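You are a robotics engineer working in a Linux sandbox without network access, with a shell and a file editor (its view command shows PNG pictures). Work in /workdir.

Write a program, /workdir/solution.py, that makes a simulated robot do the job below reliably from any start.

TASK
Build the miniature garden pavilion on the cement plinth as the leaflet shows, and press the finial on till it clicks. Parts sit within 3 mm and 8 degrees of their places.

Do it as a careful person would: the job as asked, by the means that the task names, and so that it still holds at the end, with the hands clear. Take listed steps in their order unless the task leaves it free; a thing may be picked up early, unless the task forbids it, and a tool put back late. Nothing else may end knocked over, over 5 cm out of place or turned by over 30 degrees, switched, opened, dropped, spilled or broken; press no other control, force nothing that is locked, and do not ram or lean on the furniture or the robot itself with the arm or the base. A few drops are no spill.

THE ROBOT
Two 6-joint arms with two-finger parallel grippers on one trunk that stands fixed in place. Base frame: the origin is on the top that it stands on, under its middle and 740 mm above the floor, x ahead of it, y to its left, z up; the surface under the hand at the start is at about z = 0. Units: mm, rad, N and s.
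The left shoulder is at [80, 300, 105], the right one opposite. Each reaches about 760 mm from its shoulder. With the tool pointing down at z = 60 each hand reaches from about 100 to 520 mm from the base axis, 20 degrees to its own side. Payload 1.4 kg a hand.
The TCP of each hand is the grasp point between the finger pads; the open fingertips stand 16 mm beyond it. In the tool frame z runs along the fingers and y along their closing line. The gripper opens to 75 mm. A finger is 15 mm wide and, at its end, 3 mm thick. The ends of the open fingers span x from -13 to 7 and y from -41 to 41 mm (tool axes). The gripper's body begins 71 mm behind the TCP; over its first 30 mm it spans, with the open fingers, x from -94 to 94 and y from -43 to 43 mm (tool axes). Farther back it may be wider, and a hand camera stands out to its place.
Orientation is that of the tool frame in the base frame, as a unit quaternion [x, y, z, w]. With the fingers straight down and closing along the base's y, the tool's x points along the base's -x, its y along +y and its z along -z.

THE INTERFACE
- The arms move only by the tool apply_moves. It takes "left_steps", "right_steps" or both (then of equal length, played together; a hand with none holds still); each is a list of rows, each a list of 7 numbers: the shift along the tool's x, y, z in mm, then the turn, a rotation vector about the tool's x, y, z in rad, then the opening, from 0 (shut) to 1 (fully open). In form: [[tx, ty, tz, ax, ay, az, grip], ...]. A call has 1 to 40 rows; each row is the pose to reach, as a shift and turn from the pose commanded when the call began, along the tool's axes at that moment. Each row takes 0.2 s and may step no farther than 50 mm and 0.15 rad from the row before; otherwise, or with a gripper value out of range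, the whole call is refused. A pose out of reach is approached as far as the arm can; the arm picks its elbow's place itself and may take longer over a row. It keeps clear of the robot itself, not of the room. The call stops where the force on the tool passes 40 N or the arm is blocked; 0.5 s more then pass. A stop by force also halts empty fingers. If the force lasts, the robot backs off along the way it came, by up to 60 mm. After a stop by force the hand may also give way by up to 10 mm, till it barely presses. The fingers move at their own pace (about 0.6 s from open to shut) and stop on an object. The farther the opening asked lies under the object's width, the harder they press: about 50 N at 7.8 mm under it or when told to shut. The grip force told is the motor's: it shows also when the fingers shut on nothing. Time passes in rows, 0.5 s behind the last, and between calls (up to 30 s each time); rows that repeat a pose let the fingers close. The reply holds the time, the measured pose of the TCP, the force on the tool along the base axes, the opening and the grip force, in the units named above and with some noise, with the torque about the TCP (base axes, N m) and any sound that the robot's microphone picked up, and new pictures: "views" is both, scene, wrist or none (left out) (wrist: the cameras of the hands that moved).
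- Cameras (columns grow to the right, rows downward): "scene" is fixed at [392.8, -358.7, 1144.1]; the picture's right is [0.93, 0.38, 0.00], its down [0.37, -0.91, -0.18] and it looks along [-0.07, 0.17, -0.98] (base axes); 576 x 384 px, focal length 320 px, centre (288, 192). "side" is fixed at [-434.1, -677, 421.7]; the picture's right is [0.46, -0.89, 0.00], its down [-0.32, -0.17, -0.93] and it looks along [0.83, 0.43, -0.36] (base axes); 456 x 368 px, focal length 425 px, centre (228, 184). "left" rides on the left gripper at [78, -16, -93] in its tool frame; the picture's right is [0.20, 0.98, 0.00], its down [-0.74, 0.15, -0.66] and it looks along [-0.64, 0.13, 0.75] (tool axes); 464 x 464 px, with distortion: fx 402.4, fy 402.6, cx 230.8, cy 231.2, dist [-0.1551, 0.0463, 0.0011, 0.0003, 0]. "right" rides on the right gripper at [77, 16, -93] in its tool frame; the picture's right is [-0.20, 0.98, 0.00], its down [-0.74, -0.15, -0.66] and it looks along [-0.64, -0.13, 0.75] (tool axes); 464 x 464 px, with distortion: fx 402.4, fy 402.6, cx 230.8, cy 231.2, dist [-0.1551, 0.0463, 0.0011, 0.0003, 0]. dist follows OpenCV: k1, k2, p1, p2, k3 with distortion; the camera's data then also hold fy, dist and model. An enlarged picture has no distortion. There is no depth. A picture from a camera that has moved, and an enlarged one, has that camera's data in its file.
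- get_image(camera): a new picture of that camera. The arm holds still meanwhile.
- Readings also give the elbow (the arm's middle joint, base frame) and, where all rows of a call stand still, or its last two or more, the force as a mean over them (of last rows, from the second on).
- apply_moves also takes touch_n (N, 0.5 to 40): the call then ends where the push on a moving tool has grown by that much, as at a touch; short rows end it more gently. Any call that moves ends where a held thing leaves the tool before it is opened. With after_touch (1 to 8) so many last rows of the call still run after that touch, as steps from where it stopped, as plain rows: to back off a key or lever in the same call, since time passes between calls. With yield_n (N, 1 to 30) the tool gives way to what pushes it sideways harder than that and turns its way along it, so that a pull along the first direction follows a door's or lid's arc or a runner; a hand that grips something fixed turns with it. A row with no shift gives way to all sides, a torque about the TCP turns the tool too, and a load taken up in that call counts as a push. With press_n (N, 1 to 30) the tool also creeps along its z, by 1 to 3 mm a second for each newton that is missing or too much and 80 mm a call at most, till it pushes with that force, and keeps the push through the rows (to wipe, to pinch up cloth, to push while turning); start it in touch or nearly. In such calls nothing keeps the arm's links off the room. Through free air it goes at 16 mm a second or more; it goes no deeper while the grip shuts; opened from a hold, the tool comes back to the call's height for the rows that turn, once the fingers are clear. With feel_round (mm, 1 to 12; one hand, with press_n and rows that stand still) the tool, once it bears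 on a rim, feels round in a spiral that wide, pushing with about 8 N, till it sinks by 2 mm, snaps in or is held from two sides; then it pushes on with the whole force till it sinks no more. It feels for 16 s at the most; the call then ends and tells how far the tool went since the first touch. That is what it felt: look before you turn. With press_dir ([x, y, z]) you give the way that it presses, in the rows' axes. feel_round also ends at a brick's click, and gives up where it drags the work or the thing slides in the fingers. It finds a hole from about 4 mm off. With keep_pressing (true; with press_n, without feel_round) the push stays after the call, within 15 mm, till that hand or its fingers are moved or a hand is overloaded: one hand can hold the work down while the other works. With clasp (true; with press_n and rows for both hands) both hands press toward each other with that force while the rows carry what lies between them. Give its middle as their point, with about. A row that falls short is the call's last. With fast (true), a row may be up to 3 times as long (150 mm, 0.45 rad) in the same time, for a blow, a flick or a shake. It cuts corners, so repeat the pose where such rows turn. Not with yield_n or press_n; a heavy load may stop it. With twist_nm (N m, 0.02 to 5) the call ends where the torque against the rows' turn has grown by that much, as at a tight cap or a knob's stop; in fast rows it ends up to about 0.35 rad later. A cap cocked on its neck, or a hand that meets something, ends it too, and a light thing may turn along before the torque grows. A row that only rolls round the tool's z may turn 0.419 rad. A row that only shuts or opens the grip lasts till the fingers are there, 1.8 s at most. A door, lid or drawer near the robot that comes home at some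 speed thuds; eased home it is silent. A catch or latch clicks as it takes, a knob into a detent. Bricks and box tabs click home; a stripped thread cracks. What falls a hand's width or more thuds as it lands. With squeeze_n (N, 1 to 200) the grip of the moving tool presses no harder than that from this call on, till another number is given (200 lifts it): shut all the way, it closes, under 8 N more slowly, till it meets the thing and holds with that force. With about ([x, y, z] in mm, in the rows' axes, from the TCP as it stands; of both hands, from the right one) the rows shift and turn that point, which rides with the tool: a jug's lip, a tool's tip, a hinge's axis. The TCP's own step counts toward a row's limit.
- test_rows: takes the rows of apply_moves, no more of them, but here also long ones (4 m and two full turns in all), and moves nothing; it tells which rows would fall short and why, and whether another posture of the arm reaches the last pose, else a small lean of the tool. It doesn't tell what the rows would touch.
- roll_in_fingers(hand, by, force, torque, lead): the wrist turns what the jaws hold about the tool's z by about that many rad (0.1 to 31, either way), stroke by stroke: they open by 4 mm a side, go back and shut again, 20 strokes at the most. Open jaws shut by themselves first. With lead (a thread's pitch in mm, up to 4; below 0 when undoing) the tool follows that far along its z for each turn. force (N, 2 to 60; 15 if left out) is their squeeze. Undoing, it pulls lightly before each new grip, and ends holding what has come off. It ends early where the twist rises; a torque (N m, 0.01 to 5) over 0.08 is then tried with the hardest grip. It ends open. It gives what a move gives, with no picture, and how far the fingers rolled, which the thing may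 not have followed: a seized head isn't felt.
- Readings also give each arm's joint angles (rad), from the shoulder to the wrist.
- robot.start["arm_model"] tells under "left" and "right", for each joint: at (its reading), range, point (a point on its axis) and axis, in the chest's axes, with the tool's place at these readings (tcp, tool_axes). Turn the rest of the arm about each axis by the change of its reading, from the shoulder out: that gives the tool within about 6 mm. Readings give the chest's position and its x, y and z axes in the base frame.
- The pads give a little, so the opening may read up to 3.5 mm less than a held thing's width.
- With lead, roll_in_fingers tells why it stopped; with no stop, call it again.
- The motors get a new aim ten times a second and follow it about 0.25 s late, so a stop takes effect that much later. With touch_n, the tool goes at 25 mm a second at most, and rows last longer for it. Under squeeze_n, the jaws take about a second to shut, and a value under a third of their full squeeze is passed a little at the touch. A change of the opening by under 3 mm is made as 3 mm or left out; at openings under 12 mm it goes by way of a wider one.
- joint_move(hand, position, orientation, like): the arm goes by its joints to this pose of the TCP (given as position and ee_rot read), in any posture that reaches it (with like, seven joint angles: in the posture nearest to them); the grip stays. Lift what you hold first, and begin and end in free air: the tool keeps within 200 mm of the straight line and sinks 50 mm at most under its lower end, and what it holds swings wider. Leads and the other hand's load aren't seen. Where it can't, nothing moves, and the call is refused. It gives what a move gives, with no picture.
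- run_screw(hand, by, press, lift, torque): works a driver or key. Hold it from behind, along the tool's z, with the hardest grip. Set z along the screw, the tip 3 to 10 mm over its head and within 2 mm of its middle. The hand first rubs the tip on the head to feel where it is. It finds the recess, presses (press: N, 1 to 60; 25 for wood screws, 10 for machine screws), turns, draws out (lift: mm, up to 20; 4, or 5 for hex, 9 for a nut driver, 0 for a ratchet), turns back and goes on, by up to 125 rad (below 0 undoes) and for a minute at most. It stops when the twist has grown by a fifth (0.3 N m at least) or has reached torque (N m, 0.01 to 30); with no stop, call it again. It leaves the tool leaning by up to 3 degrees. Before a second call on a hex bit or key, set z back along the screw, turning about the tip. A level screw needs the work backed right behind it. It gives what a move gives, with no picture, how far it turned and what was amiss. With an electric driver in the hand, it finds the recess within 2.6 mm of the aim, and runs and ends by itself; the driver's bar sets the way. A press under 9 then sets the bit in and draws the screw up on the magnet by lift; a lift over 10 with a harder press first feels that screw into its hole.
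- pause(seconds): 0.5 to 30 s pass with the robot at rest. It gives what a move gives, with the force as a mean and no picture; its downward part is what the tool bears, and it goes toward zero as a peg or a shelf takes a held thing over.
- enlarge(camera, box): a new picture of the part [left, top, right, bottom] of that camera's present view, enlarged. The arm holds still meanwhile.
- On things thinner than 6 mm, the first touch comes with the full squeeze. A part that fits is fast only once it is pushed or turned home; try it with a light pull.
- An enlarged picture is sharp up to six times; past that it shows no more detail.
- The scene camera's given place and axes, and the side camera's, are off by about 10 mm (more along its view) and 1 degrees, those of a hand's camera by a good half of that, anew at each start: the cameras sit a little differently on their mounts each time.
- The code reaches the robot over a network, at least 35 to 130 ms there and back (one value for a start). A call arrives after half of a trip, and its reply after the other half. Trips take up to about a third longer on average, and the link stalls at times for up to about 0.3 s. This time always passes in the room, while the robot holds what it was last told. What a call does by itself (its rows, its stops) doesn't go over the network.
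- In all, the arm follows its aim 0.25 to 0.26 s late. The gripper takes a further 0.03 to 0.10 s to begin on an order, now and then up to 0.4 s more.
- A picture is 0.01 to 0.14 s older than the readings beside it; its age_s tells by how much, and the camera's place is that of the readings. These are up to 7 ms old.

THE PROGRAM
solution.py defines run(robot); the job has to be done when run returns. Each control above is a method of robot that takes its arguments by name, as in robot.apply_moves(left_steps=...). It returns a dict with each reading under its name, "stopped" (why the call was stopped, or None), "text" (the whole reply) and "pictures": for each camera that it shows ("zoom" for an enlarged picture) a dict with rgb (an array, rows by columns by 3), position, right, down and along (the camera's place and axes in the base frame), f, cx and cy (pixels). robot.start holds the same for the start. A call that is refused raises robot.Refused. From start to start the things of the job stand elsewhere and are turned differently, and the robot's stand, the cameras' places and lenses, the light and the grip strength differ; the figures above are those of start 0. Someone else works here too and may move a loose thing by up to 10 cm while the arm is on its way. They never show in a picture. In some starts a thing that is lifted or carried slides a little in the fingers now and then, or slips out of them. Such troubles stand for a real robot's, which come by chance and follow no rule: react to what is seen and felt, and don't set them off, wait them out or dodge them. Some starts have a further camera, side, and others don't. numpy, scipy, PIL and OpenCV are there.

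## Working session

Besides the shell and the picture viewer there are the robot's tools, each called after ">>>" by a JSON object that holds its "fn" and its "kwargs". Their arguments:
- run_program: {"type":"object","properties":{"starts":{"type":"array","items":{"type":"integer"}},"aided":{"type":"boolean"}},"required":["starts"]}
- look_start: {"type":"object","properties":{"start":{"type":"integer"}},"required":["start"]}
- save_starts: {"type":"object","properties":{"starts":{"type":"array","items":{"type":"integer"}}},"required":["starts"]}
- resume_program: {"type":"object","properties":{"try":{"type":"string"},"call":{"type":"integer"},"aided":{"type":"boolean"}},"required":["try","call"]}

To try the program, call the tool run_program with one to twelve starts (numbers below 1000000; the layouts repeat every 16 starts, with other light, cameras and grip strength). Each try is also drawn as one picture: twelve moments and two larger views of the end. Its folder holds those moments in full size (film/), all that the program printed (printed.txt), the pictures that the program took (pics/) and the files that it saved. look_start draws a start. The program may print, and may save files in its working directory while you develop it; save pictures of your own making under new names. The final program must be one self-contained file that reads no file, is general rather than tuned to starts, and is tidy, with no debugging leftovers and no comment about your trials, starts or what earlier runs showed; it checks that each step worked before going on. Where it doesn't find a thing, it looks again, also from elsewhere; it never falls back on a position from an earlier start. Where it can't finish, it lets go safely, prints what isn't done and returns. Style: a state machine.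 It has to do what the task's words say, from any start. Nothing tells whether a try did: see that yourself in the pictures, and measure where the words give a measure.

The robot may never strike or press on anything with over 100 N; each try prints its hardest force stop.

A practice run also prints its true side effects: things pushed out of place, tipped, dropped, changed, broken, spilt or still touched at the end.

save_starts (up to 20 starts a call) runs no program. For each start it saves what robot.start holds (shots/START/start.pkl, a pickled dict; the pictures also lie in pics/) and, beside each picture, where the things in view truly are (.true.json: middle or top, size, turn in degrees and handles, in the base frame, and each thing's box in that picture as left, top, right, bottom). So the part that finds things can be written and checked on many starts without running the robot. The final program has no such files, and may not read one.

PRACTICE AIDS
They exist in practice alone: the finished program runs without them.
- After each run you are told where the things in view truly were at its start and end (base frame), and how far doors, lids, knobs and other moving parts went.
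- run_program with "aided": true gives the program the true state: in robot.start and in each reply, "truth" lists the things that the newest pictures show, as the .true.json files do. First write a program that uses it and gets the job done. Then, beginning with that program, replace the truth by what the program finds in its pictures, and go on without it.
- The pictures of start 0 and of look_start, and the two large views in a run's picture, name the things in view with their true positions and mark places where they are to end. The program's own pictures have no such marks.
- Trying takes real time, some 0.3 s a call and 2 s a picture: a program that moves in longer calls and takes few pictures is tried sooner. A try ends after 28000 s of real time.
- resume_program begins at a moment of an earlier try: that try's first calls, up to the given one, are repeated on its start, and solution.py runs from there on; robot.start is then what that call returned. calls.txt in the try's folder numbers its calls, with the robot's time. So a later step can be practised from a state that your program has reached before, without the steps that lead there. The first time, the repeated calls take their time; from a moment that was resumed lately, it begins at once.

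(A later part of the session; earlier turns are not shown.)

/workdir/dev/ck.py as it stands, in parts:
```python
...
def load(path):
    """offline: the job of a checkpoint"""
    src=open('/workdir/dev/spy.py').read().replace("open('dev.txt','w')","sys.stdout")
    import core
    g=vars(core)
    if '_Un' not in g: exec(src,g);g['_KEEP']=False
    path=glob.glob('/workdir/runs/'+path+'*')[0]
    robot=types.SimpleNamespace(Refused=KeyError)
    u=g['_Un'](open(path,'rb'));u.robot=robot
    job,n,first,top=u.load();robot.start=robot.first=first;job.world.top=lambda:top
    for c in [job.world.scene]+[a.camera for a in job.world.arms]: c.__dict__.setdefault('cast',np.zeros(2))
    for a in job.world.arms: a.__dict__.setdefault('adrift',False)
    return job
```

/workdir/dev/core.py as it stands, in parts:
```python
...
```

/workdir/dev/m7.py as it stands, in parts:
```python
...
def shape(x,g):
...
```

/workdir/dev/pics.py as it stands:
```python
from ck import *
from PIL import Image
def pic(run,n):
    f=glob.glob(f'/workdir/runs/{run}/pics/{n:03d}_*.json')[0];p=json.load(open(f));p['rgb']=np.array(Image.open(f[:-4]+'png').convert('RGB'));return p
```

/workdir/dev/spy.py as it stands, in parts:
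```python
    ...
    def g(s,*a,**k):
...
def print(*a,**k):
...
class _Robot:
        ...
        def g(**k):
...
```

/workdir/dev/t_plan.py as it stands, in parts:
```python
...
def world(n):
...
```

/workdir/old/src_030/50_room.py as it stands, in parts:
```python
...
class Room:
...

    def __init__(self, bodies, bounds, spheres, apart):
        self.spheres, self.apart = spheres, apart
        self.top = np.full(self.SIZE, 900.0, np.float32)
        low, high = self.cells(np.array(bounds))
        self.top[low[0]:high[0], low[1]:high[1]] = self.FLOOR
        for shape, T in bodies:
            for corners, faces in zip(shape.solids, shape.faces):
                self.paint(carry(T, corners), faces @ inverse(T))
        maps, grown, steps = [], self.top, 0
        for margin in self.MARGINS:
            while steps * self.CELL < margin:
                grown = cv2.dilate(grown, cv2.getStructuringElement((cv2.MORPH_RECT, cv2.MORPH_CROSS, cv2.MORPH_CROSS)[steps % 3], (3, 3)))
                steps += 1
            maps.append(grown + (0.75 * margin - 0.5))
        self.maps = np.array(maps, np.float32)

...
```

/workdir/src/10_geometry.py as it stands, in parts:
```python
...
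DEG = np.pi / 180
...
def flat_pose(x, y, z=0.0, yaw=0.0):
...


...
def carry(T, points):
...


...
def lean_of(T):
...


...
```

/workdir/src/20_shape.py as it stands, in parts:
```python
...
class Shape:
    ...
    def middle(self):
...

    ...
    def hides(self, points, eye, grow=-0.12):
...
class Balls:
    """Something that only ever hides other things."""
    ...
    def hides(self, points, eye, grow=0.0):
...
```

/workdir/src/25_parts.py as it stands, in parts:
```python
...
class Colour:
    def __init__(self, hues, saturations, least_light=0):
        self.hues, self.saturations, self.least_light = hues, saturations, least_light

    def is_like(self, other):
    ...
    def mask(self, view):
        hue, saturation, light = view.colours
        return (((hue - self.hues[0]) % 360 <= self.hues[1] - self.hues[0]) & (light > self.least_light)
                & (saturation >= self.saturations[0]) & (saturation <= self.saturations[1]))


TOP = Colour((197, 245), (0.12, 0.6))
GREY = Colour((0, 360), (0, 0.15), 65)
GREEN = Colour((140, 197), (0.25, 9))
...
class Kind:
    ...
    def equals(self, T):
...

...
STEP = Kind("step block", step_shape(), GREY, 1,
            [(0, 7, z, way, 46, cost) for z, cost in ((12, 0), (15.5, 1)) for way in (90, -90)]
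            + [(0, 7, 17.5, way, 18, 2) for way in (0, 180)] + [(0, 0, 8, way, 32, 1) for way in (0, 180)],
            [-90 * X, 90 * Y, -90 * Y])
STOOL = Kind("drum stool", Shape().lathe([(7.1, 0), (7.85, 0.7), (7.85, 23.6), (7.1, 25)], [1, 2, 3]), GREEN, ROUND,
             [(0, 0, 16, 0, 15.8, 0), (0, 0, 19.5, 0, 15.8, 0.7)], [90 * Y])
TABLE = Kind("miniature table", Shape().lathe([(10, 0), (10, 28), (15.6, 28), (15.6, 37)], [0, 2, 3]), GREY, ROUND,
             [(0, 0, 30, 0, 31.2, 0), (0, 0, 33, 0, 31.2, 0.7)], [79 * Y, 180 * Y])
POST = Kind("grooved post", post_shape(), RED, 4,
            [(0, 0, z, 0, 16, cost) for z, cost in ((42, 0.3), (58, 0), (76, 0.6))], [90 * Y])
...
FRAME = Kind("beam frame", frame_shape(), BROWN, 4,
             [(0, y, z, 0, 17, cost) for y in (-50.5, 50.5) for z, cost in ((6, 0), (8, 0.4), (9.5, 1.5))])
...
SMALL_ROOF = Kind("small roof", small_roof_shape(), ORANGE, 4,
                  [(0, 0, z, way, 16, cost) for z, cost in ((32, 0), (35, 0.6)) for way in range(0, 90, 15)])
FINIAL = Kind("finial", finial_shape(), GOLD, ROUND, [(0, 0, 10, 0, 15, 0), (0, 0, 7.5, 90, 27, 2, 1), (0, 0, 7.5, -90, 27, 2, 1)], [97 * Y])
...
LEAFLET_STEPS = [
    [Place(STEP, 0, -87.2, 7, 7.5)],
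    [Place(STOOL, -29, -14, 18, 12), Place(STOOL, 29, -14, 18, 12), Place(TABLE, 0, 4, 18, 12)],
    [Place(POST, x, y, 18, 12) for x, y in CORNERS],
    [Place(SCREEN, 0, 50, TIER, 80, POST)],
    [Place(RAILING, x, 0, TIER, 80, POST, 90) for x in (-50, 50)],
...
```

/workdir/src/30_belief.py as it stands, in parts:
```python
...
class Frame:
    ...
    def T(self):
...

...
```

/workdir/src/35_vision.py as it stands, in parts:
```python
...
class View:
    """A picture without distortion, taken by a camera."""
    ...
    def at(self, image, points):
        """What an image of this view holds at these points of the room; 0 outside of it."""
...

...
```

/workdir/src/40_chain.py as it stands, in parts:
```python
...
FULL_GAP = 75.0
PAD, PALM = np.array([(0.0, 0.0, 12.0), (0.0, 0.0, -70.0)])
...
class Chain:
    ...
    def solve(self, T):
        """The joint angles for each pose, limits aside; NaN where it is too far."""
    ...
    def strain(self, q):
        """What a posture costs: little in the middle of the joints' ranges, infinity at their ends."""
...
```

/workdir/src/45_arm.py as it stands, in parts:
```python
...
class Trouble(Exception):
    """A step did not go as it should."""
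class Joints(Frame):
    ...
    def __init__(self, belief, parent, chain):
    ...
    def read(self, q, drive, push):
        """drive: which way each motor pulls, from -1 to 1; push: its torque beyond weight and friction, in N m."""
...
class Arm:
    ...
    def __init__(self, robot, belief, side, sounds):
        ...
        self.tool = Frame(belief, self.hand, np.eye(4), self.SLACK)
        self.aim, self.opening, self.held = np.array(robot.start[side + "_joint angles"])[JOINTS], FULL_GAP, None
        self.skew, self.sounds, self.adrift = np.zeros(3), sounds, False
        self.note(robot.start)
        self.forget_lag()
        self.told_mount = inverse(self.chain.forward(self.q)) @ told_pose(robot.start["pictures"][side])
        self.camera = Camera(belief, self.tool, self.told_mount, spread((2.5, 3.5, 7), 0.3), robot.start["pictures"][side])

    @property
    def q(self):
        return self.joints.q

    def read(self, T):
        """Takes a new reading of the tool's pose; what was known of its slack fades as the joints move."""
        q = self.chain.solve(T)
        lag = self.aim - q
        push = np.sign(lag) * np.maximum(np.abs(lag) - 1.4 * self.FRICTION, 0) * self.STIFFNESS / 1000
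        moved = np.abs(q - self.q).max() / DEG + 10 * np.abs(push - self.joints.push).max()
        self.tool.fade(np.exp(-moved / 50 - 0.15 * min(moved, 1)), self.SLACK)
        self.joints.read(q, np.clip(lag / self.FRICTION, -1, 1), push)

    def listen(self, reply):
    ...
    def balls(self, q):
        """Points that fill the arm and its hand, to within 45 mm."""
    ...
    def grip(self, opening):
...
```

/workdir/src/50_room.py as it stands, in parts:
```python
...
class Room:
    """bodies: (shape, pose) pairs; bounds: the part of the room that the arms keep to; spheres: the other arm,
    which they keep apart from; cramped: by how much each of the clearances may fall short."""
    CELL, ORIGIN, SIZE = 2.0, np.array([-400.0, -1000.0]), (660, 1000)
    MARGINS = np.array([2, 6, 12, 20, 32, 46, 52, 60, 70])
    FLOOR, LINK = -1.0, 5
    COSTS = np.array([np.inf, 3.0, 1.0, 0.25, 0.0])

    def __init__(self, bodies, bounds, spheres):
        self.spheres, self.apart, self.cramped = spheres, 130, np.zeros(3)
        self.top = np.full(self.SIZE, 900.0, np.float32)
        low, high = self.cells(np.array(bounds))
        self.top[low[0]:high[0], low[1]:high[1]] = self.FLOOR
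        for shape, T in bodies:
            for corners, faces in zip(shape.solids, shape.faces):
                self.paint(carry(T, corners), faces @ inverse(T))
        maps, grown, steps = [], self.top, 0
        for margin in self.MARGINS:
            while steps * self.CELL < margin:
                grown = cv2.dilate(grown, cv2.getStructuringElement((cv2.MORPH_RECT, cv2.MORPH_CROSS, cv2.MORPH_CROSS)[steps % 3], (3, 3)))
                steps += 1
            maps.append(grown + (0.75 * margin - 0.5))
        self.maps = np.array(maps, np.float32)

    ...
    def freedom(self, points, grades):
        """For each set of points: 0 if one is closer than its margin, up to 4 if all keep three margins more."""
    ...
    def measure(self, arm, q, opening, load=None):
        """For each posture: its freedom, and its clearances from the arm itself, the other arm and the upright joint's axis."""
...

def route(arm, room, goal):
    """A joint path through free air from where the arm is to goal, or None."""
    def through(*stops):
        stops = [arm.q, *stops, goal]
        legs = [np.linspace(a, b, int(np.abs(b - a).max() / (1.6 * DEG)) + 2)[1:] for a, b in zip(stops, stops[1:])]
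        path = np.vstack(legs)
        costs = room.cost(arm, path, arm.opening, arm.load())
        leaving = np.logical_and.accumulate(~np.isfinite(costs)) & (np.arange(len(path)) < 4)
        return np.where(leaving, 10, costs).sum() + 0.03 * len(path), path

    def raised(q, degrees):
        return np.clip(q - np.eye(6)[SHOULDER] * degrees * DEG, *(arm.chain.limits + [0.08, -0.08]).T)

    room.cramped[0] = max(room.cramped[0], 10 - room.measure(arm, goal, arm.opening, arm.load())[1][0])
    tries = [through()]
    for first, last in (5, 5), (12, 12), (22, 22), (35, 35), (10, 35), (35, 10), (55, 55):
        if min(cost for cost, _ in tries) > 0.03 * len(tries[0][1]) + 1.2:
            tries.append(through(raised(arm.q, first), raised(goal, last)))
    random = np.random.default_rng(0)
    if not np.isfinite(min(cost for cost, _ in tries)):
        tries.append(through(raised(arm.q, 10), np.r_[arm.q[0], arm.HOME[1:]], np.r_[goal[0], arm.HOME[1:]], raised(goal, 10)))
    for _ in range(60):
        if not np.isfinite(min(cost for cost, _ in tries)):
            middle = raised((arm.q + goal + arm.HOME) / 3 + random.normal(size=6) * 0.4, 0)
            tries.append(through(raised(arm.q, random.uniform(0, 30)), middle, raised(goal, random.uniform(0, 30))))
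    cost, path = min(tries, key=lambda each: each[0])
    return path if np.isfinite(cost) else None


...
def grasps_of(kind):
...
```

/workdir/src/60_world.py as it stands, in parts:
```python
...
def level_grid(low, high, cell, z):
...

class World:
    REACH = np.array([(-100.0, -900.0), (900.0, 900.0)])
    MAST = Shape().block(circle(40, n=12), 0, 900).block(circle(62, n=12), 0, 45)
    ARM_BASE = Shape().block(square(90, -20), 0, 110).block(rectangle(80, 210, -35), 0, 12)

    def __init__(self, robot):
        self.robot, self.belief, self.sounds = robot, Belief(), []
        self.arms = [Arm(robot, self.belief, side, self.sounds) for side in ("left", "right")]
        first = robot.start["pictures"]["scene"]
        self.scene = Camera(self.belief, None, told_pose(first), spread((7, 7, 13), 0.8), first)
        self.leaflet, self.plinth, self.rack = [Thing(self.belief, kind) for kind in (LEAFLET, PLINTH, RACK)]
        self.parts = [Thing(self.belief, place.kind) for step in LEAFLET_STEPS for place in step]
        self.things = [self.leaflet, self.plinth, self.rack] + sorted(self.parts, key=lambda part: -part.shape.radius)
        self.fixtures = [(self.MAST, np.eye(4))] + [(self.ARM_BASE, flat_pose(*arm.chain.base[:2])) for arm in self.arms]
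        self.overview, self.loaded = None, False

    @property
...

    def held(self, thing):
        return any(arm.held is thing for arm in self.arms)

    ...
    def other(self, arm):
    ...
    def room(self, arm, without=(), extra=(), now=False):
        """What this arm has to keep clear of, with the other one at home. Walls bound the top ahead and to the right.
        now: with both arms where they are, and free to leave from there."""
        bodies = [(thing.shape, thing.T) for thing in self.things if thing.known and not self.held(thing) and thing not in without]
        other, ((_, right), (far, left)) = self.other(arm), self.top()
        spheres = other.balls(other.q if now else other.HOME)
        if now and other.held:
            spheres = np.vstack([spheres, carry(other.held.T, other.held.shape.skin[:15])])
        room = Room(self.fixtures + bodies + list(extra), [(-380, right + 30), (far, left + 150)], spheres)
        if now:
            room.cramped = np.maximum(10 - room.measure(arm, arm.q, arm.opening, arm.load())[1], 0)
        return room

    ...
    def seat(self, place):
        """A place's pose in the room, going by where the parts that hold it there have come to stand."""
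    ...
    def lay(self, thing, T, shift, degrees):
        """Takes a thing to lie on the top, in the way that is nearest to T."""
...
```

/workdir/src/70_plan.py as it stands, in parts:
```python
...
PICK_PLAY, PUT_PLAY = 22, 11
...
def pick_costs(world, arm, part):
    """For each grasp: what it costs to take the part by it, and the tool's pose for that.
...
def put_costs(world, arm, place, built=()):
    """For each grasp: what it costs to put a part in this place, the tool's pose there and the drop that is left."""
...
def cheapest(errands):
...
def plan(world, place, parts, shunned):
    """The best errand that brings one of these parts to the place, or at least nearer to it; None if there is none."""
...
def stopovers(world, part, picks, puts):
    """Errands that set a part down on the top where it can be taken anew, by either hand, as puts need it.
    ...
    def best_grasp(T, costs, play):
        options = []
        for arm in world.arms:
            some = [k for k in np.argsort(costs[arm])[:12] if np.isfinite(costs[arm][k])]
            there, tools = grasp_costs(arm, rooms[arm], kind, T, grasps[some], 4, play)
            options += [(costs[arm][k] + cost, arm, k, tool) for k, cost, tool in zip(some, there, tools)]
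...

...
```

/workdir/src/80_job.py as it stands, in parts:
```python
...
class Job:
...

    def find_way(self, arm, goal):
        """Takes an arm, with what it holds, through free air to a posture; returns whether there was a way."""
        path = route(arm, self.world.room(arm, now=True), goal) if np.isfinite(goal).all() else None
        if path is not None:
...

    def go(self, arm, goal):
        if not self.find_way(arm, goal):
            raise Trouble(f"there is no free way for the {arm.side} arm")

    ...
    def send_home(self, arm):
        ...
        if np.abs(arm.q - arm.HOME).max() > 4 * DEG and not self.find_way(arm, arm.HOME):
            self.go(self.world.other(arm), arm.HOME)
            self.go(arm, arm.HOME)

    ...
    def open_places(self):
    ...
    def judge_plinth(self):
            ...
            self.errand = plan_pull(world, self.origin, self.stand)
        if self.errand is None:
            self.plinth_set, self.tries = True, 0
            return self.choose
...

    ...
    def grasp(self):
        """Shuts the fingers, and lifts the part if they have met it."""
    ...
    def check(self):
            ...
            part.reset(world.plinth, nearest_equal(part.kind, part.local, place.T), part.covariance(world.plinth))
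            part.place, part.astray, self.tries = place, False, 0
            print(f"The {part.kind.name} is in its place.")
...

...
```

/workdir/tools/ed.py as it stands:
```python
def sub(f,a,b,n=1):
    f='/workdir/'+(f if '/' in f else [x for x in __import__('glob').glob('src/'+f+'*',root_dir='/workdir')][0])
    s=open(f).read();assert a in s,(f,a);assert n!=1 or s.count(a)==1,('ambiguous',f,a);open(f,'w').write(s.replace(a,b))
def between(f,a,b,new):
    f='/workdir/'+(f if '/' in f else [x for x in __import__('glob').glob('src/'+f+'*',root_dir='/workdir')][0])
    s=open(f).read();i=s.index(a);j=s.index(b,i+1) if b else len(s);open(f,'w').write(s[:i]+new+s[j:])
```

View /workdir/view/m.png

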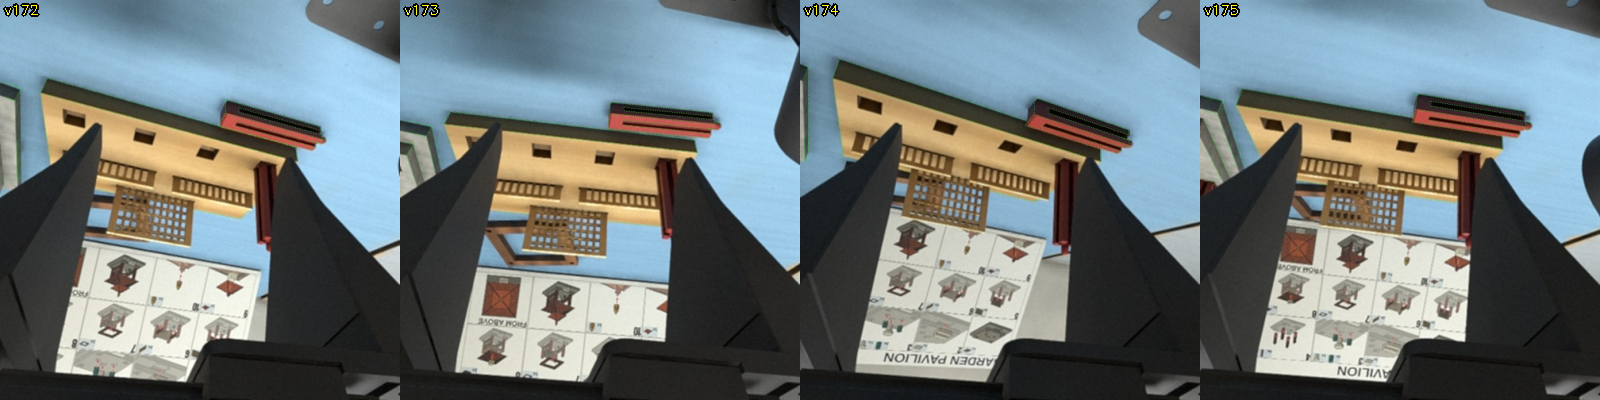

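```bash
cd /workdir/dev && sed -n 1,36p ../src/40_chain.py; sed -n 94,136p ../src/40_chain.py; cat > t_102.py <<'E'
from ck import *
j=load('041_start102/ck0622_choose');w=j.world
part=[p for p in w.parts if p.kind is POST and not p.place][0]
print(part.middle,part.T[:3,2])
for arm in w.arms:
    room=w.room(arm);G=grasps_of(POST)
    tools=POST.equals(part.T)@np.array([g.T for g in G]).reshape(-1,1,4,4)
    ok=(tools[...,2,2]<.3)&(abs(tools[...,2,1])<.4)
    q=arm.solve(tools);st=arm.chain.strain(q)
    print(arm.side,ok.sum(),np.isfinite(st[ok]).sum())
    for k,e in np.argwhere(ok&np.isfinite(st)):
        f,c=room.measure(arm,q[k,e],38)
        if f>0 or room.measure(arm,q[k,e],24)[0]>0: print(G[k].tilt,carry(G[k].T,PAD)[2],f,np.round(c),round(st[k,e],1),np.round(q[k,e]/DEG))
E
python3 t_102.py | cut -c1-120 | head -50
```

```text
# ----------------------------------------------------------------------------
# The arm's build: its joints, and the room that it and its gripper take up.
# ----------------------------------------------------------------------------

JOINTS = [0, 1, 3, 4, 5, 6]
SHOULDER, ELBOW = 1, 2
FULL_GAP = 75.0
PAD, PALM = np.array([(0.0, 0.0, 12.0), (0.0, 0.0, -70.0)])


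def tool_axes(heading, tilt):
    """Fingers down with the camera behind, then tilted forward, then turned to this heading."""
    return spin(Z, heading) @ spin(-Y, tilt) @ np.diag([-1.0, 1.0, -1.0])


class Chain:
    """One upright joint, three that swing in one plane and a wrist whose two axes meet."""

    def __init__(self, start, side):
        model = start["arm_model"][side]
        self.limits = np.array(model["range"])[JOINTS]
        self.limits[0] = np.clip(self.limits[0], -115 * DEG, 115 * DEG)
        self.points = np.array(model["point"])[JOINTS] + start["chest position"]
        self.axes = np.array([unit(a) for a in np.array(model["axis"])[JOINTS]])
        zero = self.links(-np.array(model["at"])[JOINTS])
        tool = zero[5] @ pose(np.array(model["tool_axes"]).T, np.array(model["tcp"]) + start["chest position"])
        self.axes = np.array([T[:3, :3] @ a for T, a in zip(zero, self.axes)]).round()
        self.points = np.array([carry(T, p) for T, p in zip(zero, self.points)])
        self.points[:, 1] = self.points[0, 1]
        self.points[3:, 0], self.points[4:, 2] = self.points[3:6:2, 0].mean(), self.points[4:, 2].mean()
        self.tool = pose(tool[:3, :3].round(), tool[:3, 3])
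        self.base, self.wrist = self.points[0], carry(inverse(self.tool), self.points[5])
        forearm = self.points[3] - self.points[2]
        self.crook = np.arctan2(forearm[0], forearm[2])
    def bones(self, q):
        """Points along the links, from the shoulder to the gripper's motor; the links are 45 mm thick around them."""
        links, P = self.links(q), self.points
        motor = carry(self.tool, self.wrist + Z * 50)
        spans = [(1, P[1], P[2], 7), (2, P[2] - 50 * X, P[3], 8), (3, P[3], P[4] - 30 * X, 3), (5, P[5], motor, 2)]
        return np.concatenate([carry(links[..., k, :, :], np.linspace(a, b, n)) for k, a, b, n in spans], -2)


FINGER_FRONT = np.array([(6.3, 0.0, 16), (6.5, 0.8, -11), (6.4, 2.9, -46), (6.4, 3.6, -58)])
FINGER_OUTSIDE = np.array([(6.3, 2.9, 16), (6.5, 7.5, -11), (6.4, 21.9, -46), (6.4, 27, -58)])
FINGER_BACK = np.array([(-4.2, 0, 16), (-17.2, 0.1, 2.5), (-52.6, 2.5, -36), (-94, 3.6, -52)])


@lru_cache(maxsize=None)
def gripper_shape(opening):
    """The fingers, with the edges that the hand's own camera sees, and the body behind them."""
    shape = Shape().filler(rectangle(106, max(90, opening + 56), -41, 0), -101, -56)
    for side in -1, 1:
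        front, outside, back = [(line + Y * opening / 2) * [1, side, 1] for line in (FINGER_FRONT, FINGER_OUTSIDE, FINGER_BACK)]
        shape.stroke(np.vstack([outside[2::-1], front[:3]])).stroke(np.vstack([front[:1], back[:3]]))
        for k in range(3):
            shape.solid(front[k:k + 2], outside[k:k + 2], back[k:k + 2], back[k:k + 2] + 3 * side * Y)
    return shape


@lru_cache(maxsize=None)
def gripper_cloud(opening, camera_side):
    """Points on the gripper and its camera, and for each the least of Room.MARGINS that it has to keep."""
    def along(line, step):
        return np.vstack([np.linspace(a, b, int(length(b - a) / step) + 2) for a, b in zip(line, line[1:])])

    def box(low, high, counts):
        grid = np.stack(np.meshgrid(*map(np.linspace, low, high, counts)), -1).reshape(-1, 3)
        return grid[((grid == low) | (grid == high)).any(1)]

    thick = FINGER_BACK + [[0, 3, 0], [0, 5, 0], [0, 14, 0], [0, 22, 0]]
    lines = [FINGER_FRONT, FINGER_OUTSIDE, FINGER_BACK, thick, (FINGER_FRONT + FINGER_BACK) / 2, (FINGER_OUTSIDE + thick) / 2]
    finger = np.vstack([along(line, 7) for line in lines]) + Y * opening / 2
    body = box((-94, -45, -101), (12, 45, -62), (6, 5, 2))
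    camera = np.vstack([carry(pose(spin(Y, -41 * DEG), (88, 0, -106)), box((-17, -17, -17), (17, 17, 17), (3, 3, 3))),
                        along(np.array([(0, 0, -115), (70, 0, -115)]), 18)])
    points = np.vstack([finger, finger * [1, -1, 1], body, camera + Y * 16 * camera_side])
    return points, (np.arange(len(points)) >= 2 * len(finger)).astype(int)
[166.25803037 241.16802944   8.53858921] [-0.11800562  0.99297726  0.00841686]
left 84 58
-110 42.0 0 [  2. 295. 171.] 0.6 [ 58.  -1. 137.  57.  99. -27.]
-100 42.0 0 [ -8. 324. 147.] 0.6 [ 54. -12. 142.  54.  95. -32.]
-90 42.0 0 [-18. 356. 122.] 0.6 [ 48. -22. 146.  51.  90. -39.]
-80 42.0 0 [-27. 389.  98.] 0.6 [ 40. -33. 150.  50.  83. -46.]
-70 42.0 0 [-33. 400.  78.] 0.7 [ 28. -41. 154.  51.  73. -57.]
-60 42.0 0 [-37. 412.  64.] 0.9 [ 13. -44. 156.  53.  61. -71.]
-50 42.0 0 [-40. 425.  60.] 1.1 [ -4. -41. 157.  58.  49. -91.]
60 42.0 0 [-30. 423.  72.] 0.9 [-31. -26. 160.  55.  62.  59.]
70 42.0 0 [-28. 406.  63.] 0.9 [-18. -37. 159.  57.  69.  75.]
80 42.0 0 [-24. 384.  60.] 0.9 [ -1. -41. 157.  58.  79.  93.]
90 42.0 0 [-17. 366.  67.] 1.4 [ 16. -40. 154.  60.  89. 110.]
-110 58.0 0 [ -9. 311. 157.] 0.6 [ 55.  -4. 140.  57. 100. -29.]
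-100 58.0 0 [-19. 340. 133.] 0.6 [ 51. -15. 145.  54.  96. -35.]
-90 58.0 0 [-27. 372. 109.] 0.6 [ 44. -26. 148.  53.  90. -42.]
-80 58.0 0 [-35. 404.  87.] 0.7 [ 35. -36. 152.  53.  82. -52.]
-70 58.0 0 [-40. 415.  70.] 0.8 [ 21. -42. 154.  54.  72. -64.]
-60 58.0 0 [-42. 427.  61.] 0.9 [  4. -44. 156.  58.  60. -82.]
-50 58.0 0 [-43. 438.  61.] 1.3 [ -14.  -37.  156.   63.   50. -103.]
60 58.0 0 [-35. 424.  80.] 0.8 [-38. -21. 158.  56.  64.  51.]
70 58.0 0 [-34. 416.  68.] 0.8 [-26. -33. 158.  58.  70.  66.]
80 58.0 0 [-31. 399.  61.] 0.8 [-11. -41. 157.  60.  79.  83.]
90 58.0 0 [-27. 380.  62.] 1.0 [  7. -41. 154.  61.  89. 101.]
-110 76.0 0 [-20. 329. 142.] 0.6 [ 53.  -8. 144.  57. 101. -32.]
-100 76.0 0 [-29. 358. 119.] 0.6 [ 47. -19. 147.  55.  96. -39.]
-90 76.0 0 [-36. 390.  96.] 0.6 [ 39. -30. 150.  55.  90. -48.]
-80 76.0 0 [-41. 421.  77.] 0.7 [ 27. -39. 153.  56.  81. -59.]
-70 76.0 0 [-45. 433.  63.] 0.8 [ 11. -43. 154.  58.  71. -74.]
-60 76.0 0 [-44. 445.  60.] 1.0 [ -7. -41. 155.  62.  59. -94.]
60 76.0 0 [-38. 423.  90.] 0.8 [-45. -17. 156.  56.  66.  44.]
70 76.0 0 [-39. 408.  76.] 0.8 [-35. -29. 156.  58.  71.  57.]
80 76.0 0 [-38. 416.  64.] 0.8 [-21. -39. 156.  60.  79.  72.]
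90 76.0 0 [-35. 397.  60.] 0.8 [ -3. -42. 155.  62.  89.  90.]
100 76.0 0 [-29. 381.  66.] 1.4 [ 15. -39. 152.  64.  99. 109.]
right 84 4
110 42.0 0 [156. -27. 482.] 1.3 [ 75.  60.  40.  63.  84. -17.]
120 42.0 0 [221. -21. 452.] 0.6 [ 74.  46.  67.  40.  80. -17.]
120 58.0 0 [212. -32. 467.] 0.7 [ 75.  50.  60.  43.  80. -17.]
120 76.0 0 [199. -41. 485.] 0.9 [ 76.  56.  49.  47.  81. -16.]
```

```bash
cd /workdir/dev && ls ../runs/041_start96/pics | head -8; cat > t_top.py <<'E'
from pics import *
import sys
ims=[]
for run in sys.argv[1:]:
    j=load(run+'/ck0005');w=j.world
    f=sorted(glob.glob(f'/workdir/runs/{run}/pics/*scene*.json'))
    ps=[json.load(open(x)) for x in f]
    p=pic(run,int(os.path.basename(f[min(1,len(f)-1)])[:3]))
    v=View(p,w.scene);grid=level_grid(*w.REACH,10,0)
    m=v.at(v.mask(TOP),grid);blue=cv2.morphologyEx(m,cv2.MORPH_OPEN,np.ones((7,7)))>.5
    im=v.at(v.rgb[...,0],grid);im=np.dstack([v.at(np.ascontiguousarray(v.rgb[...,k]),grid) for k in (2,1,0)])
    hid=sum(Balls(a.balls(a.q),70).hides(grid.reshape(-1,3),w.scene.T[:3,3]) for a in w.arms).reshape(m.shape)>0
    b=im.copy();b[blue]=(255,0,0);b[hid]=b[hid]//2+np.array([0,0,100],np.uint8)
    ims.append(cv2.resize(np.hstack([im,b])[::-1,::-1].copy(),None,fx=3,fy=3,interpolation=0));print(run,os.path.basename(f[1]),grid[blue].min(0),grid[blue].max(0))
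cv2.imwrite('/workdir/view/m.png',np.vstack(ims))
E
python3 t_top.py 041_start96
```

```text
000_left.json
000_left.png
000_right.json
000_right.png
000_scene.json
000_scene.png
000_side.json
000_side.png
041_start96 007_scene.json [-100. -820.    0.] [890. 510.   0.]
```

View /workdir/view/m.png

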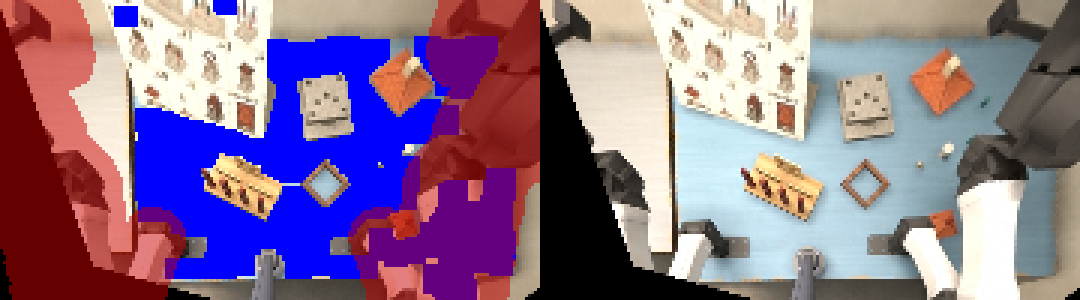

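```bash
cd /workdir && grep -n "PICK_PLAY\|PUT_PLAY" src/*.py | cut -c1-170; cat src/20_shape.py | sed -n '/def resting/,/^$/p'
```

```text
src/70_plan.py:7:PICK_PLAY, PUT_PLAY = 22, 11
src/70_plan.py:29:    costs, tools = grasp_costs(arm, room, part.kind, part.T, grasps, part.sunk + 4, PICK_PLAY)
src/70_plan.py:49:        costs, tools = grasp_costs(arm, room, place.kind, T, grasps_of(place.kind), place.depth + 5 - drop, PUT_PLAY)
src/70_plan.py:73:        costs, tools = grasp_costs(arm, world.room(arm), FINIAL, finial.T, BULB_GRASPS, 4, PICK_PLAY)
src/70_plan.py:126:            onward = best_grasp(T, onward_costs, PICK_PLAY)[0] if puts else 0
src/70_plan.py:127:            cost, *way = best_grasp(T, {arm: picks[arm][0] for arm in world.arms}, PUT_PLAY) if np.isfinite(onward) else (np.inf,)
src/80_job.py:246:        arm.grip(min(errand.grasp.width + PICK_PLAY, FULL_GAP))
src/80_job.py:325:        arm.grip(min(self.errand.grasp.width + PUT_PLAY, FULL_GAP))
src/80_job.py:530:            elif errand.grasp and arm.gap < errand.grasp.width + PUT_PLAY:
src/80_job.py:531:                arm.grip(min(errand.grasp.width + PUT_PLAY, FULL_GAP))
    def resting(self, R):
        """The pose in which it is turned by R and touches the level ground, with its middle over the origin."""
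        return pose(R, -np.r_[(R @ self.middle)[:2], (self.corners @ R[2]).min()])
```

```bash
cd /workdir && PYTHONPATH=tools python3 - <<'E'
from ed import *
sub('25','''    def __init__(self, hues, saturations, least_light=0):
        self.hues, self.saturations, self.least_light = hues, saturations, least_light
''','''    def __init__(self, hues, saturations, lights=(0, 256)):
        self.hues, self.saturations, self.lights = hues, saturations, lights
''')
sub('25','''        return (((hue - self.hues[0]) % 360 <= self.hues[1] - self.hues[0]) & (light > self.least_light)
                & (saturation >= self.saturations[0]) & (saturation <= self.saturations[1]))''','''        return (((hue - self.hues[0]) % 360 <= self.hues[1] - self.hues[0]) & (light > self.lights[0]) & (light < self.lights[1])
                & (saturation >= self.saturations[0]) & (saturation <= self.saturations[1]))''')
sub('25','TOP = Colour((197, 245), (0.12, 0.6))','TOP = Colour((197, 245), (0.12, 0.6), (0, 240))')
sub('25','GREY = Colour((0, 360), (0, 0.15), 65)','GREY = Colour((0, 360), (0, 0.15), (65, 256))')
sub('60','''        room = Room(self.fixtures + bodies + list(extra), [(-380, right + 30), (far, left + 150)], spheres)
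        if now:
''','''        bounds = np.array([(-380, right + 30), (far, left + 150)])
        if now:
            swung = np.vstack([arm.balls(arm.q)[:, :2] + [0, side] for side in (-110, 110)])
            outside = (swung[:, 1] < bounds[0, 1] + 110).any(), (swung[:, 1] > bounds[1, 1] - 110).any()
        room = Room(self.fixtures + bodies + list(extra), bounds, spheres, 95 if self.snug else 130)
        if now:
''') if False else None
E
grep -n "Room(" src/*.py dev/ck.py; grep -n "cramped\|apart" src/*.py | cut -c1-140
```

```text
src/60_world.py:67:        room = Room(self.fixtures + bodies + list(extra), [(-380, right + 30), (far, left + 150)], spheres)
src/35_vision.py:173:    def apartness(self, colour):
src/45_arm.py:198:        """In free air: sets the robot's aim anew if it may have come apart from the one that is kept here."""
src/50_room.py:9:    which they keep apart from; cramped: by how much each of the clearances may fall short."""
src/50_room.py:16:        self.spheres, self.apart, self.cramped = spheres, 130, np.zeros(3)
src/50_room.py:67:        return freedom, np.stack([own, other - self.apart, arm.chain.outreach(q) - 40], -1)
src/50_room.py:72:        return self.COSTS[np.minimum(freedom, np.clip((clearances + self.cramped).min(-1) // 8 + 1, 0, 4).astype(int))]
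src/50_room.py:107:    room.cramped[0] = max(room.cramped[0], 10 - room.measure(arm, goal, arm.opening, arm.load())[1][0])
src/60_world.py:69:            room.cramped = np.maximum(10 - room.measure(arm, arm.q, arm.opening, arm.load())[1], 0)
src/60_world.py:105:        for room.apart in 185, 155, 130:
src/60_world.py:232:        apart = max(sight.apartness(thing.kind.colour) / 0.5, 0.85 * self.raised(thing, T))
src/60_world.py:233:        return sight.merit * min(1, len(sight.points) / 25, in_sight / 0.5, coloured / 0.4, apart), sight
src/70_plan.py:28:    room.cramped[0] = 36
src/75_pull.py:83:    def apart(A, B):
src/75_pull.py:87:        shift, angle = apart(middles, goal)
src/75_pull.py:93:    shift, angle = apart(first[:, -1], origin)
```

```bash
cd /workdir && PYTHONPATH=tools python3 - <<'E'
from ed import *
sub('50','''def route(arm, room, goal):
    """A joint path through free air from where the arm is to goal, or None."""''','''def route(arm, room, goal, escape=4):
    """A joint path through free air from where the arm is to goal, or None.
    escape: for how many of its first steps it may be too near to something."""''')
sub('50','(np.arange(len(path)) < 4)','(np.arange(len(path)) < escape)')
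sub('50','''    def __init__(self, bodies, bounds, spheres):
        self.spheres, self.apart, self.cramped = spheres, 130, np.zeros(3)''','''    def __init__(self, bodies, bounds, spheres, apart):
        self.spheres, self.apart, self.cramped = spheres, apart, np.zeros(3)''')
sub('50','''spheres: the other arm,
    which they keep apart from;''','''spheres: the other arm,
    which they keep so far apart from;''')
sub('60','(far, left + 150)], spheres)','(far, left + 150)], spheres, 95 if self.snug else 130)')
sub('60','''        self.overview, self.loaded = None, False
''','''        self.overview, self.loaded, self.snug = None, False, False
''')
sub('60','''class World:
''','''class World:
    """loaded: whether the posts and panels have been placed in the holder; snug: whether a part lies so awkwardly
    that the arms make do with less room than usual."""
''')
sub('60','''    def held(self, thing):''','''    @property
    def pick_play(self):
        """By how much the fingers open wider than what they are to take."""
        return 9 if self.snug else PICK_PLAY

    def held(self, thing):''')
sub('70','part.sunk + 4, PICK_PLAY)','part.sunk + 4, world.pick_play)')
sub('80','arm.grip(min(errand.grasp.width + PICK_PLAY, FULL_GAP))','arm.grip(min(errand.grasp.width + world.pick_play, FULL_GAP))')
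sub('80','''        if self.errand is None:
            raise Trouble(f"neither''','''        if self.errand is None and not world.snug:
            world.snug = True
            return self.choose
        if self.errand is None:
            raise Trouble(f"neither''')
sub('80','part.place, part.astray, self.tries = place, False, 0','part.place, part.astray, world.snug, self.tries = place, False, False, 0')
sub('80','''    def find_way(self, arm, goal):
        """Takes an arm, with what it holds, through free air to a posture; returns whether there was a way."""
        path = route(arm, self.world.room(arm, now=True), goal) if''','''    def find_way(self, arm, goal, escape=4):
        """Takes an arm, with what it holds, through free air to a posture; returns whether there was a way."""
        path = route(arm, self.world.room(arm, now=True), goal, escape) if''')
sub('80','''    def go(self, arm, goal):
        if not self.find_way(arm, goal):''','''    def go(self, arm, goal, escape=4):
        if not self.find_way(arm, goal, escape):''')
sub('80','''            self.go(self.world.other(arm), arm.HOME)
            self.go(arm, arm.HOME)''','''            self.find_way(self.world.other(arm), arm.HOME)
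            self.go(arm, arm.HOME, 25)''')
sub('60','''        for room.apart in 185, 155, 130:''','''        for room.apart in 185, 155, 130:''')
sub('70','''PICK_PLAY, PUT_PLAY = 22, 11
''','')
sub('40','''FULL_GAP = 75.0
''','''FULL_GAP, PICK_PLAY, PUT_PLAY = 75.0, 22, 11
''')
E
sed -i "s|    for a in job.world.arms: a.__dict__.setdefault('adrift',False)|    for a in job.world.arms: a.__dict__.setdefault('adrift',False)\n    job.world.__dict__.setdefault('snug',False)|" dev/ck.py
cd dev; cat > t_102.py <<'E'
from ck import *
j=load('041_start96/ck0048');w=j.world;a=w.arms[0]
print(route(a,w.room(a,now=True),a.HOME) is None,route(a,w.room(a,now=True),a.HOME,25) is None)
j=load('041_start102/ck0622_choose');w=j.world
part=[p for p in w.parts if p.kind is POST and not p.place][0]
w.snug=True
for a in w.arms: print(np.sort(pick_costs(w,a,part)[0])[:5])
import time;t=time.time()
e=plan(w,j.open_places()[0],[part],[]);print(time.time()-t)
print(e and (e.arm.side,e.grasp.tilt,e.cost,e.place,e.put[:3,3],lean_of(e.put)))
E
python3 t_102.py
```

```text
True False
[inf inf inf inf inf]
[7.70484938 8.57478368 9.48470539        inf        inf]
1.4689431190490723
None
```

```bash
cd /workdir/dev; cat >> t_102.py <<'E'
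place=j.open_places()[0];print(w.seat(place)[:3,3])
for a in w.arms:
    c=put_costs(w,a,place)[0];print(a.side,[(g.tilt,carry(g.T,PAD)[2].round(),x.round(1)) for g,x in zip(grasps_of(POST),c) if np.isfinite(x) and abs(g.tilt)>30])
    print([g.tilt for g,x in zip(grasps_of(POST),pick_costs(w,a,part)[0]) if np.isfinite(x)])
E
python3 t_102.py | sed 's/np.float64//g'
```

```text
True False
[inf inf inf inf inf]
[7.70484938 8.57478368 9.48470539        inf        inf]
1.4652471542358398
None
[ 254.62934678 -102.2392972    18.07023837]
left [(-40, (42.0), (6.8)), (40, (42.0), (6.2)), (50, (42.0), (6.2)), (60, (42.0), (6.8)), (-40, (58.0), (6.5)), (40, (58.0), (5.7)), (50, (58.0), (5.8)), (60, (58.0), (5.9)), (70, (58.0), (7.2)), (-40, (76.0), (5.9)), (40, (76.0), (4.9)), (50, (76.0), (5.3)), (60, (76.0), (5.2)), (70, (76.0), (6.5))]
[]
right [(-60, (42.0), (8.1)), (-50, (42.0), (7.8)), (-40, (42.0), (8.5)), (40, (42.0), (6.3)), (50, (42.0), (6.4)), (60, (42.0), (7.0)), (-70, (58.0), (8.0)), (-60, (58.0), (7.1)), (-50, (58.0), (6.8)), (-40, (58.0), (6.3)), (40, (58.0), (5.8)), (50, (58.0), (6.0)), (60, (58.0), (6.2)), (70, (58.0), (6.9)), (-70, (76.0), (7.0)), (-60, (76.0), (6.1)), (-50, (76.0), (5.9)), (-40, (76.0), (5.8)), (40, (76.0), (5.3)), (50, (76.0), (5.4)), (60, (76.0), (5.7)), (70, (76.0), (6.3))]
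[110, 120, 120]
```

```bash
cd /workdir && PYTHONPATH=tools python3 - <<'E'
from ed import *
sub('70','''            some = [k for k in np.argsort(costs[arm])[:12] if np.isfinite(costs[arm][k])]
''','''            some = np.flatnonzero(np.isfinite(costs[arm]))
''')
E
cd dev; python3 t_102.py | sed 's/np.float64//g' | head -5; cat > t_stop.py <<'E'
from ck import *
import time
j=load('041_start102/ck0622_choose');w=j.world
for kind in STOOL,TABLE,STEP,SMALL_ROOF,FINIAL,FRAME:
    part=[p for p in w.parts if p.kind is kind][0];place=[p for s in LEAFLET_STEPS for p in s if p.kind is kind][0]
    keep=part.parent,part.local,part.place;part.place=None
    for rest in kind.rests:
        w.lay(part,flat_pose(520,-230,0,1.0)@rest,1,1)
        t=time.time();puts={a:put_costs(w,a,place) for a in w.arms};t1=time.time()
        es=stopovers(w,part,{a:pick_costs(w,a,part) for a in w.arms},puts);e=cheapest(es)
        print(kind.name,round(lean_of(rest)/DEG),len(es),f'{t1-t:.1f} {time.time()-t1:.1f}s',e and (round(e.cost,1),e.grasp.tilt,round(lean_of(e.put)/DEG)))
    part.parent,part.local,part.place=keep
E
python3 t_stop.py
```

```text
True False
[inf inf inf inf inf]
[7.70484938 8.57478368 9.48470539        inf        inf]
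2.9714505672454834
('right', 120, (33.932565710382974), None, array([ 166.6488121 , -550.62779986,    8.        ]), (1.5707963267948966))
drum stool 0 25 0.4 4.3s (np.float64(10.1), 20, 0)
drum stool 90 11 0.3 9.4s (np.float64(24.2), 90, 90)
miniature table 0 25 0.5 4.8s (np.float64(9.1), 20, 0)
miniature table 79 20 0.5 7.1s (np.float64(15.9), 90, 79)
miniature table 180 0 0.5 6.6s None
step block 0 25 0.1 0.6s (np.float64(15.8), 10, 0)
step block 90 0 0.1 0.4s None
step block 90 0 0.1 0.4s None
step block 90 0 0.1 0.4s None
small roof 0 25 0.2 2.5s (np.float64(10.5), 20, 0)
finial 0 25 0.2 1.7s (np.float64(11.7), 20, 0)
finial 97 25 0.2 2.6s (np.float64(19.0), 100, 97)
beam frame 0 25 0.2 1.3s (np.float64(13.3), 0, 0)
```

```bash
cd /workdir/dev; cat > t_stop.py <<'E'
from ck import *
import time,sys
from multiprocessing import Pool
RUNS='041_start98 041_start101 041_start103 041_start106'.split()
def stage(run,kind):
    for c in sorted(glob.glob(f'/workdir/runs/{run}/ck*_bring.pkl')):
        j=load(c.split('runs/')[1])
        if j.errand.part.kind is kind: return j
def one(a):
    run,kn,ri,seed=a;kind=globals()[kn];j=stage(run,kind);w=j.world;part,place=j.errand.part,j.errand.place
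    arm=j.errand.arm;arm.held=None;part.known=False;rnd=np.random.default_rng(seed)
    for x in w.arms: x.joints.read(x.HOME,np.zeros(6),np.zeros(6))
    room=w.room(arm)
    while 1:
        T=flat_pose(*(w.plinth.middle[:2]+rnd.uniform(-190,190,2)),0,rnd.uniform(0,6.3))@kind.rests[ri]
        if room.freedom(carry(T,kind.shape.skin)*[1,1,0]+3*Z,0)>0 and T[0,3]>120: break
    out=[];t=time.time()
    for step in range(5):
        w.lay(part,T,1,1);w.snug=False
        e=plan(w,place,[part],[])
        if e is None: w.snug=True;e=plan(w,place,[part],[]);out.append('snug')
        if e is None: out.append('NONE' if any(np.isfinite(pick_costs(w,x,part)[0]).any() for x in w.arms) else 'NOPICK');break
        out.append(f'{e.grasp.tilt}>{"OK" if e.place else round(lean_of(e.put)/DEG)}({e.cost:.0f})')
        if e.place: break
        T=e.put
    return f'{kn}{ri} {run[-3:]} {time.time()-t:.0f}s '+' '.join(out)
if __name__=='__main__':
    jobs=[(run,kn,ri,k) for kn in sys.argv[1:] for ri in range(len(globals()[kn].rests)) if ri or kn=='POST' for k,run in enumerate(RUNS)]
    with Pool(4) as p:
        for r in p.imap(one,jobs): sys.stdout.write(r+'\n');sys.stdout.flush()
E
nproc; OMP_NUM_THREADS=1 python3 t_stop.py STEP STOOL TABLE POST 2>&1 | tail -40
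```

```text
2
STEP1 t98 4s snug NOPICK
multiprocessing.pool.RemoteTraceback: 
"""
Traceback (most recent call last):
  File "/workdir/dev/t_stop.py", line 20, in one
    e=plan(w,place,[part],[])
  File "/workdir/src/70_plan.py", line 86, in plan
    picks = {(arm, part): pick_costs(world, arm, part) for arm in world.arms for part in parts}
                          ~~~~~~~~~~^^^^^^^^^^^^^^^^^^
  File "/workdir/src/70_plan.py", line 32, in pick_costs
    costs[k] += LEEWAY_COSTS[arm.leeway(q)]
                             ~~~~~~~~~~^^^
  File "/workdir/src/45_arm.py", line 130, in leeway
    short = re.search(r"short: row ([\d, ]+)", self.robot.test_rows(**self.rows(aims))["text"])
                                               ^^^^^^^^^^^^^^^^^^^^
AttributeError: 'types.SimpleNamespace' object has no attribute 'test_rows'
"""

The above exception was the direct cause of the following exception:

Traceback (most recent call last):
  File "/workdir/dev/t_stop.py", line 30, in <module>
    for r in p.imap(one,jobs): sys.stdout.write(r+'\n');sys.stdout.flush()
             ~~~~~~^^^^^^^^^^
AttributeError: 'types.SimpleNamespace' object has no attribute 'test_rows'
```

```bash
cd /workdir/dev; sed -i "s|^RUNS=|Arm.leeway=lambda s,q:5 if Room([],[(-380,-900),(900,900)],np.ones((1,3))*5000,0).measure(s,q,75)[1][0]>-12 else 0\nRUNS=|; s|Pool(4)|Pool(2)|" t_stop.py; OMP_NUM_THREADS=1 python3 t_stop.py STEP STOOL TABLE POST 2>&1 | tail -40
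```

```text
STEP1 t98 2s snug NOPICK
STEP1 101 2s snug NOPICK
STEP1 103 1s snug NOPICK
STEP1 106 2s snug NONE
STEP2 t98 2s snug NOPICK
STEP2 101 2s snug NOPICK
STEP2 103 2s snug NONE
STEP2 106 1s snug NONE
STEP3 t98 2s snug NOPICK
STEP3 101 1s snug NOPICK
STEP3 103 1s snug NONE
STEP3 106 1s snug NONE
STOOL1 t98 8s -90>90(24) 60>OK(11)
STOOL1 101 16s 90>90(22) 60>OK(11)
STOOL1 103 12s 90>90(21) 60>OK(11)
STOOL1 106 9s 90>90(21) 60>OK(11)
TABLE1 t98 4s 90>79(17) 40>OK(7)
TABLE1 101 4s -50>OK(16)
TABLE1 103 1s -30>OK(8)
TABLE1 106 4s -40>0(14) 20>OK(6)
TABLE2 t98 19s snug NOPICK
TABLE2 101 22s snug NOPICK
TABLE2 103 17s snug NOPICK
TABLE2 106 13s snug NOPICK
POST0 t98 0s 10>OK(8)
POST0 101 1s 10>OK(9)
POST0 103 1s 30>OK(9)
POST0 106 1s 20>OK(8)
POST1 t98 2s -70>OK(17)
POST1 101 5s -90>90(28) 60>OK(13)
POST1 103 2s -50>0(19) 30>OK(9)
POST1 106 1s 60>OK(15)
```

```bash
cd /workdir/dev; cat > t_s2.py <<'E'
from t_stop import *
j=stage('041_start98',STEP);w=j.world;part=j.errand.part;j.errand.arm.held=None
for x in w.arms: x.joints.read(x.HOME,np.zeros(6),np.zeros(6))
for ri in 1,2:
    w.lay(part,flat_pose(530,-50,0,.3)@STEP.rests[ri],1,1);print(np.round(part.T,1))
    arm=w.arms[1];room=w.room(arm)
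    c,tools=pick_costs(w,arm,part);G=grasps_of(STEP)
    print([(g.tilt,g.width,round(x,1)) for g,x in zip(G,c) if np.isfinite(x)])
    for g,T in zip(G,tools):
        if T[2,2]<-.99: print(g.tilt,g.width,np.round(T[:3,3]),arm.chain.strain(arm.solve(T)),room.measure(arm,arm.solve(T),g.width+22))
E
python3 t_s2.py | sed 's/np.float64//g'
```

```text
[[ 1.00e+00 -0.00e+00 -3.00e-01  5.33e+02]
 [ 3.00e-01  0.00e+00  1.00e+00 -5.96e+01]
 [ 0.00e+00 -1.00e+00  0.00e+00  1.60e+01]
 [ 0.00e+00  0.00e+00  0.00e+00  1.00e+00]]
[]
90 46 [529. -48.  21.] inf (np.int64(0), array([nan, nan, nan]))
-90 46 [529. -48.  21.] inf (np.int64(0), array([nan, nan, nan]))
90 46 [528. -45.  21.] inf (np.int64(0), array([nan, nan, nan]))
-90 46 [528. -45.  21.] inf (np.int64(0), array([nan, nan, nan]))
[[ 0.000e+00 -3.000e-01  1.000e+00  5.204e+02]
 [ 0.000e+00  1.000e+00  3.000e-01 -5.300e+01]
 [-1.000e+00  0.000e+00  0.000e+00  2.300e+01]
 [ 0.000e+00  0.000e+00  0.000e+00  1.000e+00]]
[(120, 32, (5.5))]
90 18 [535. -41.  35.] inf (np.int64(0), array([nan, nan, nan]))
-90 18 [535. -41.  35.] inf (np.int64(0), array([194.30145267, 301.96673107, 463.56620075]))
90 32 [528. -51.  35.] inf (np.int64(0), array([nan, nan, nan]))
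-90 32 [528. -51.  35.] inf (np.int64(0), array([205.85066201, 306.05987834, 452.98767554]))/workdir/src/50_room.py:32: RuntimeWarning: invalid value encountered in cast
  return np.clip(((points[..., :2] - self.ORIGIN) / self.CELL + 0.5).astype(int), 0, np.array(self.SIZE) - 1)
```

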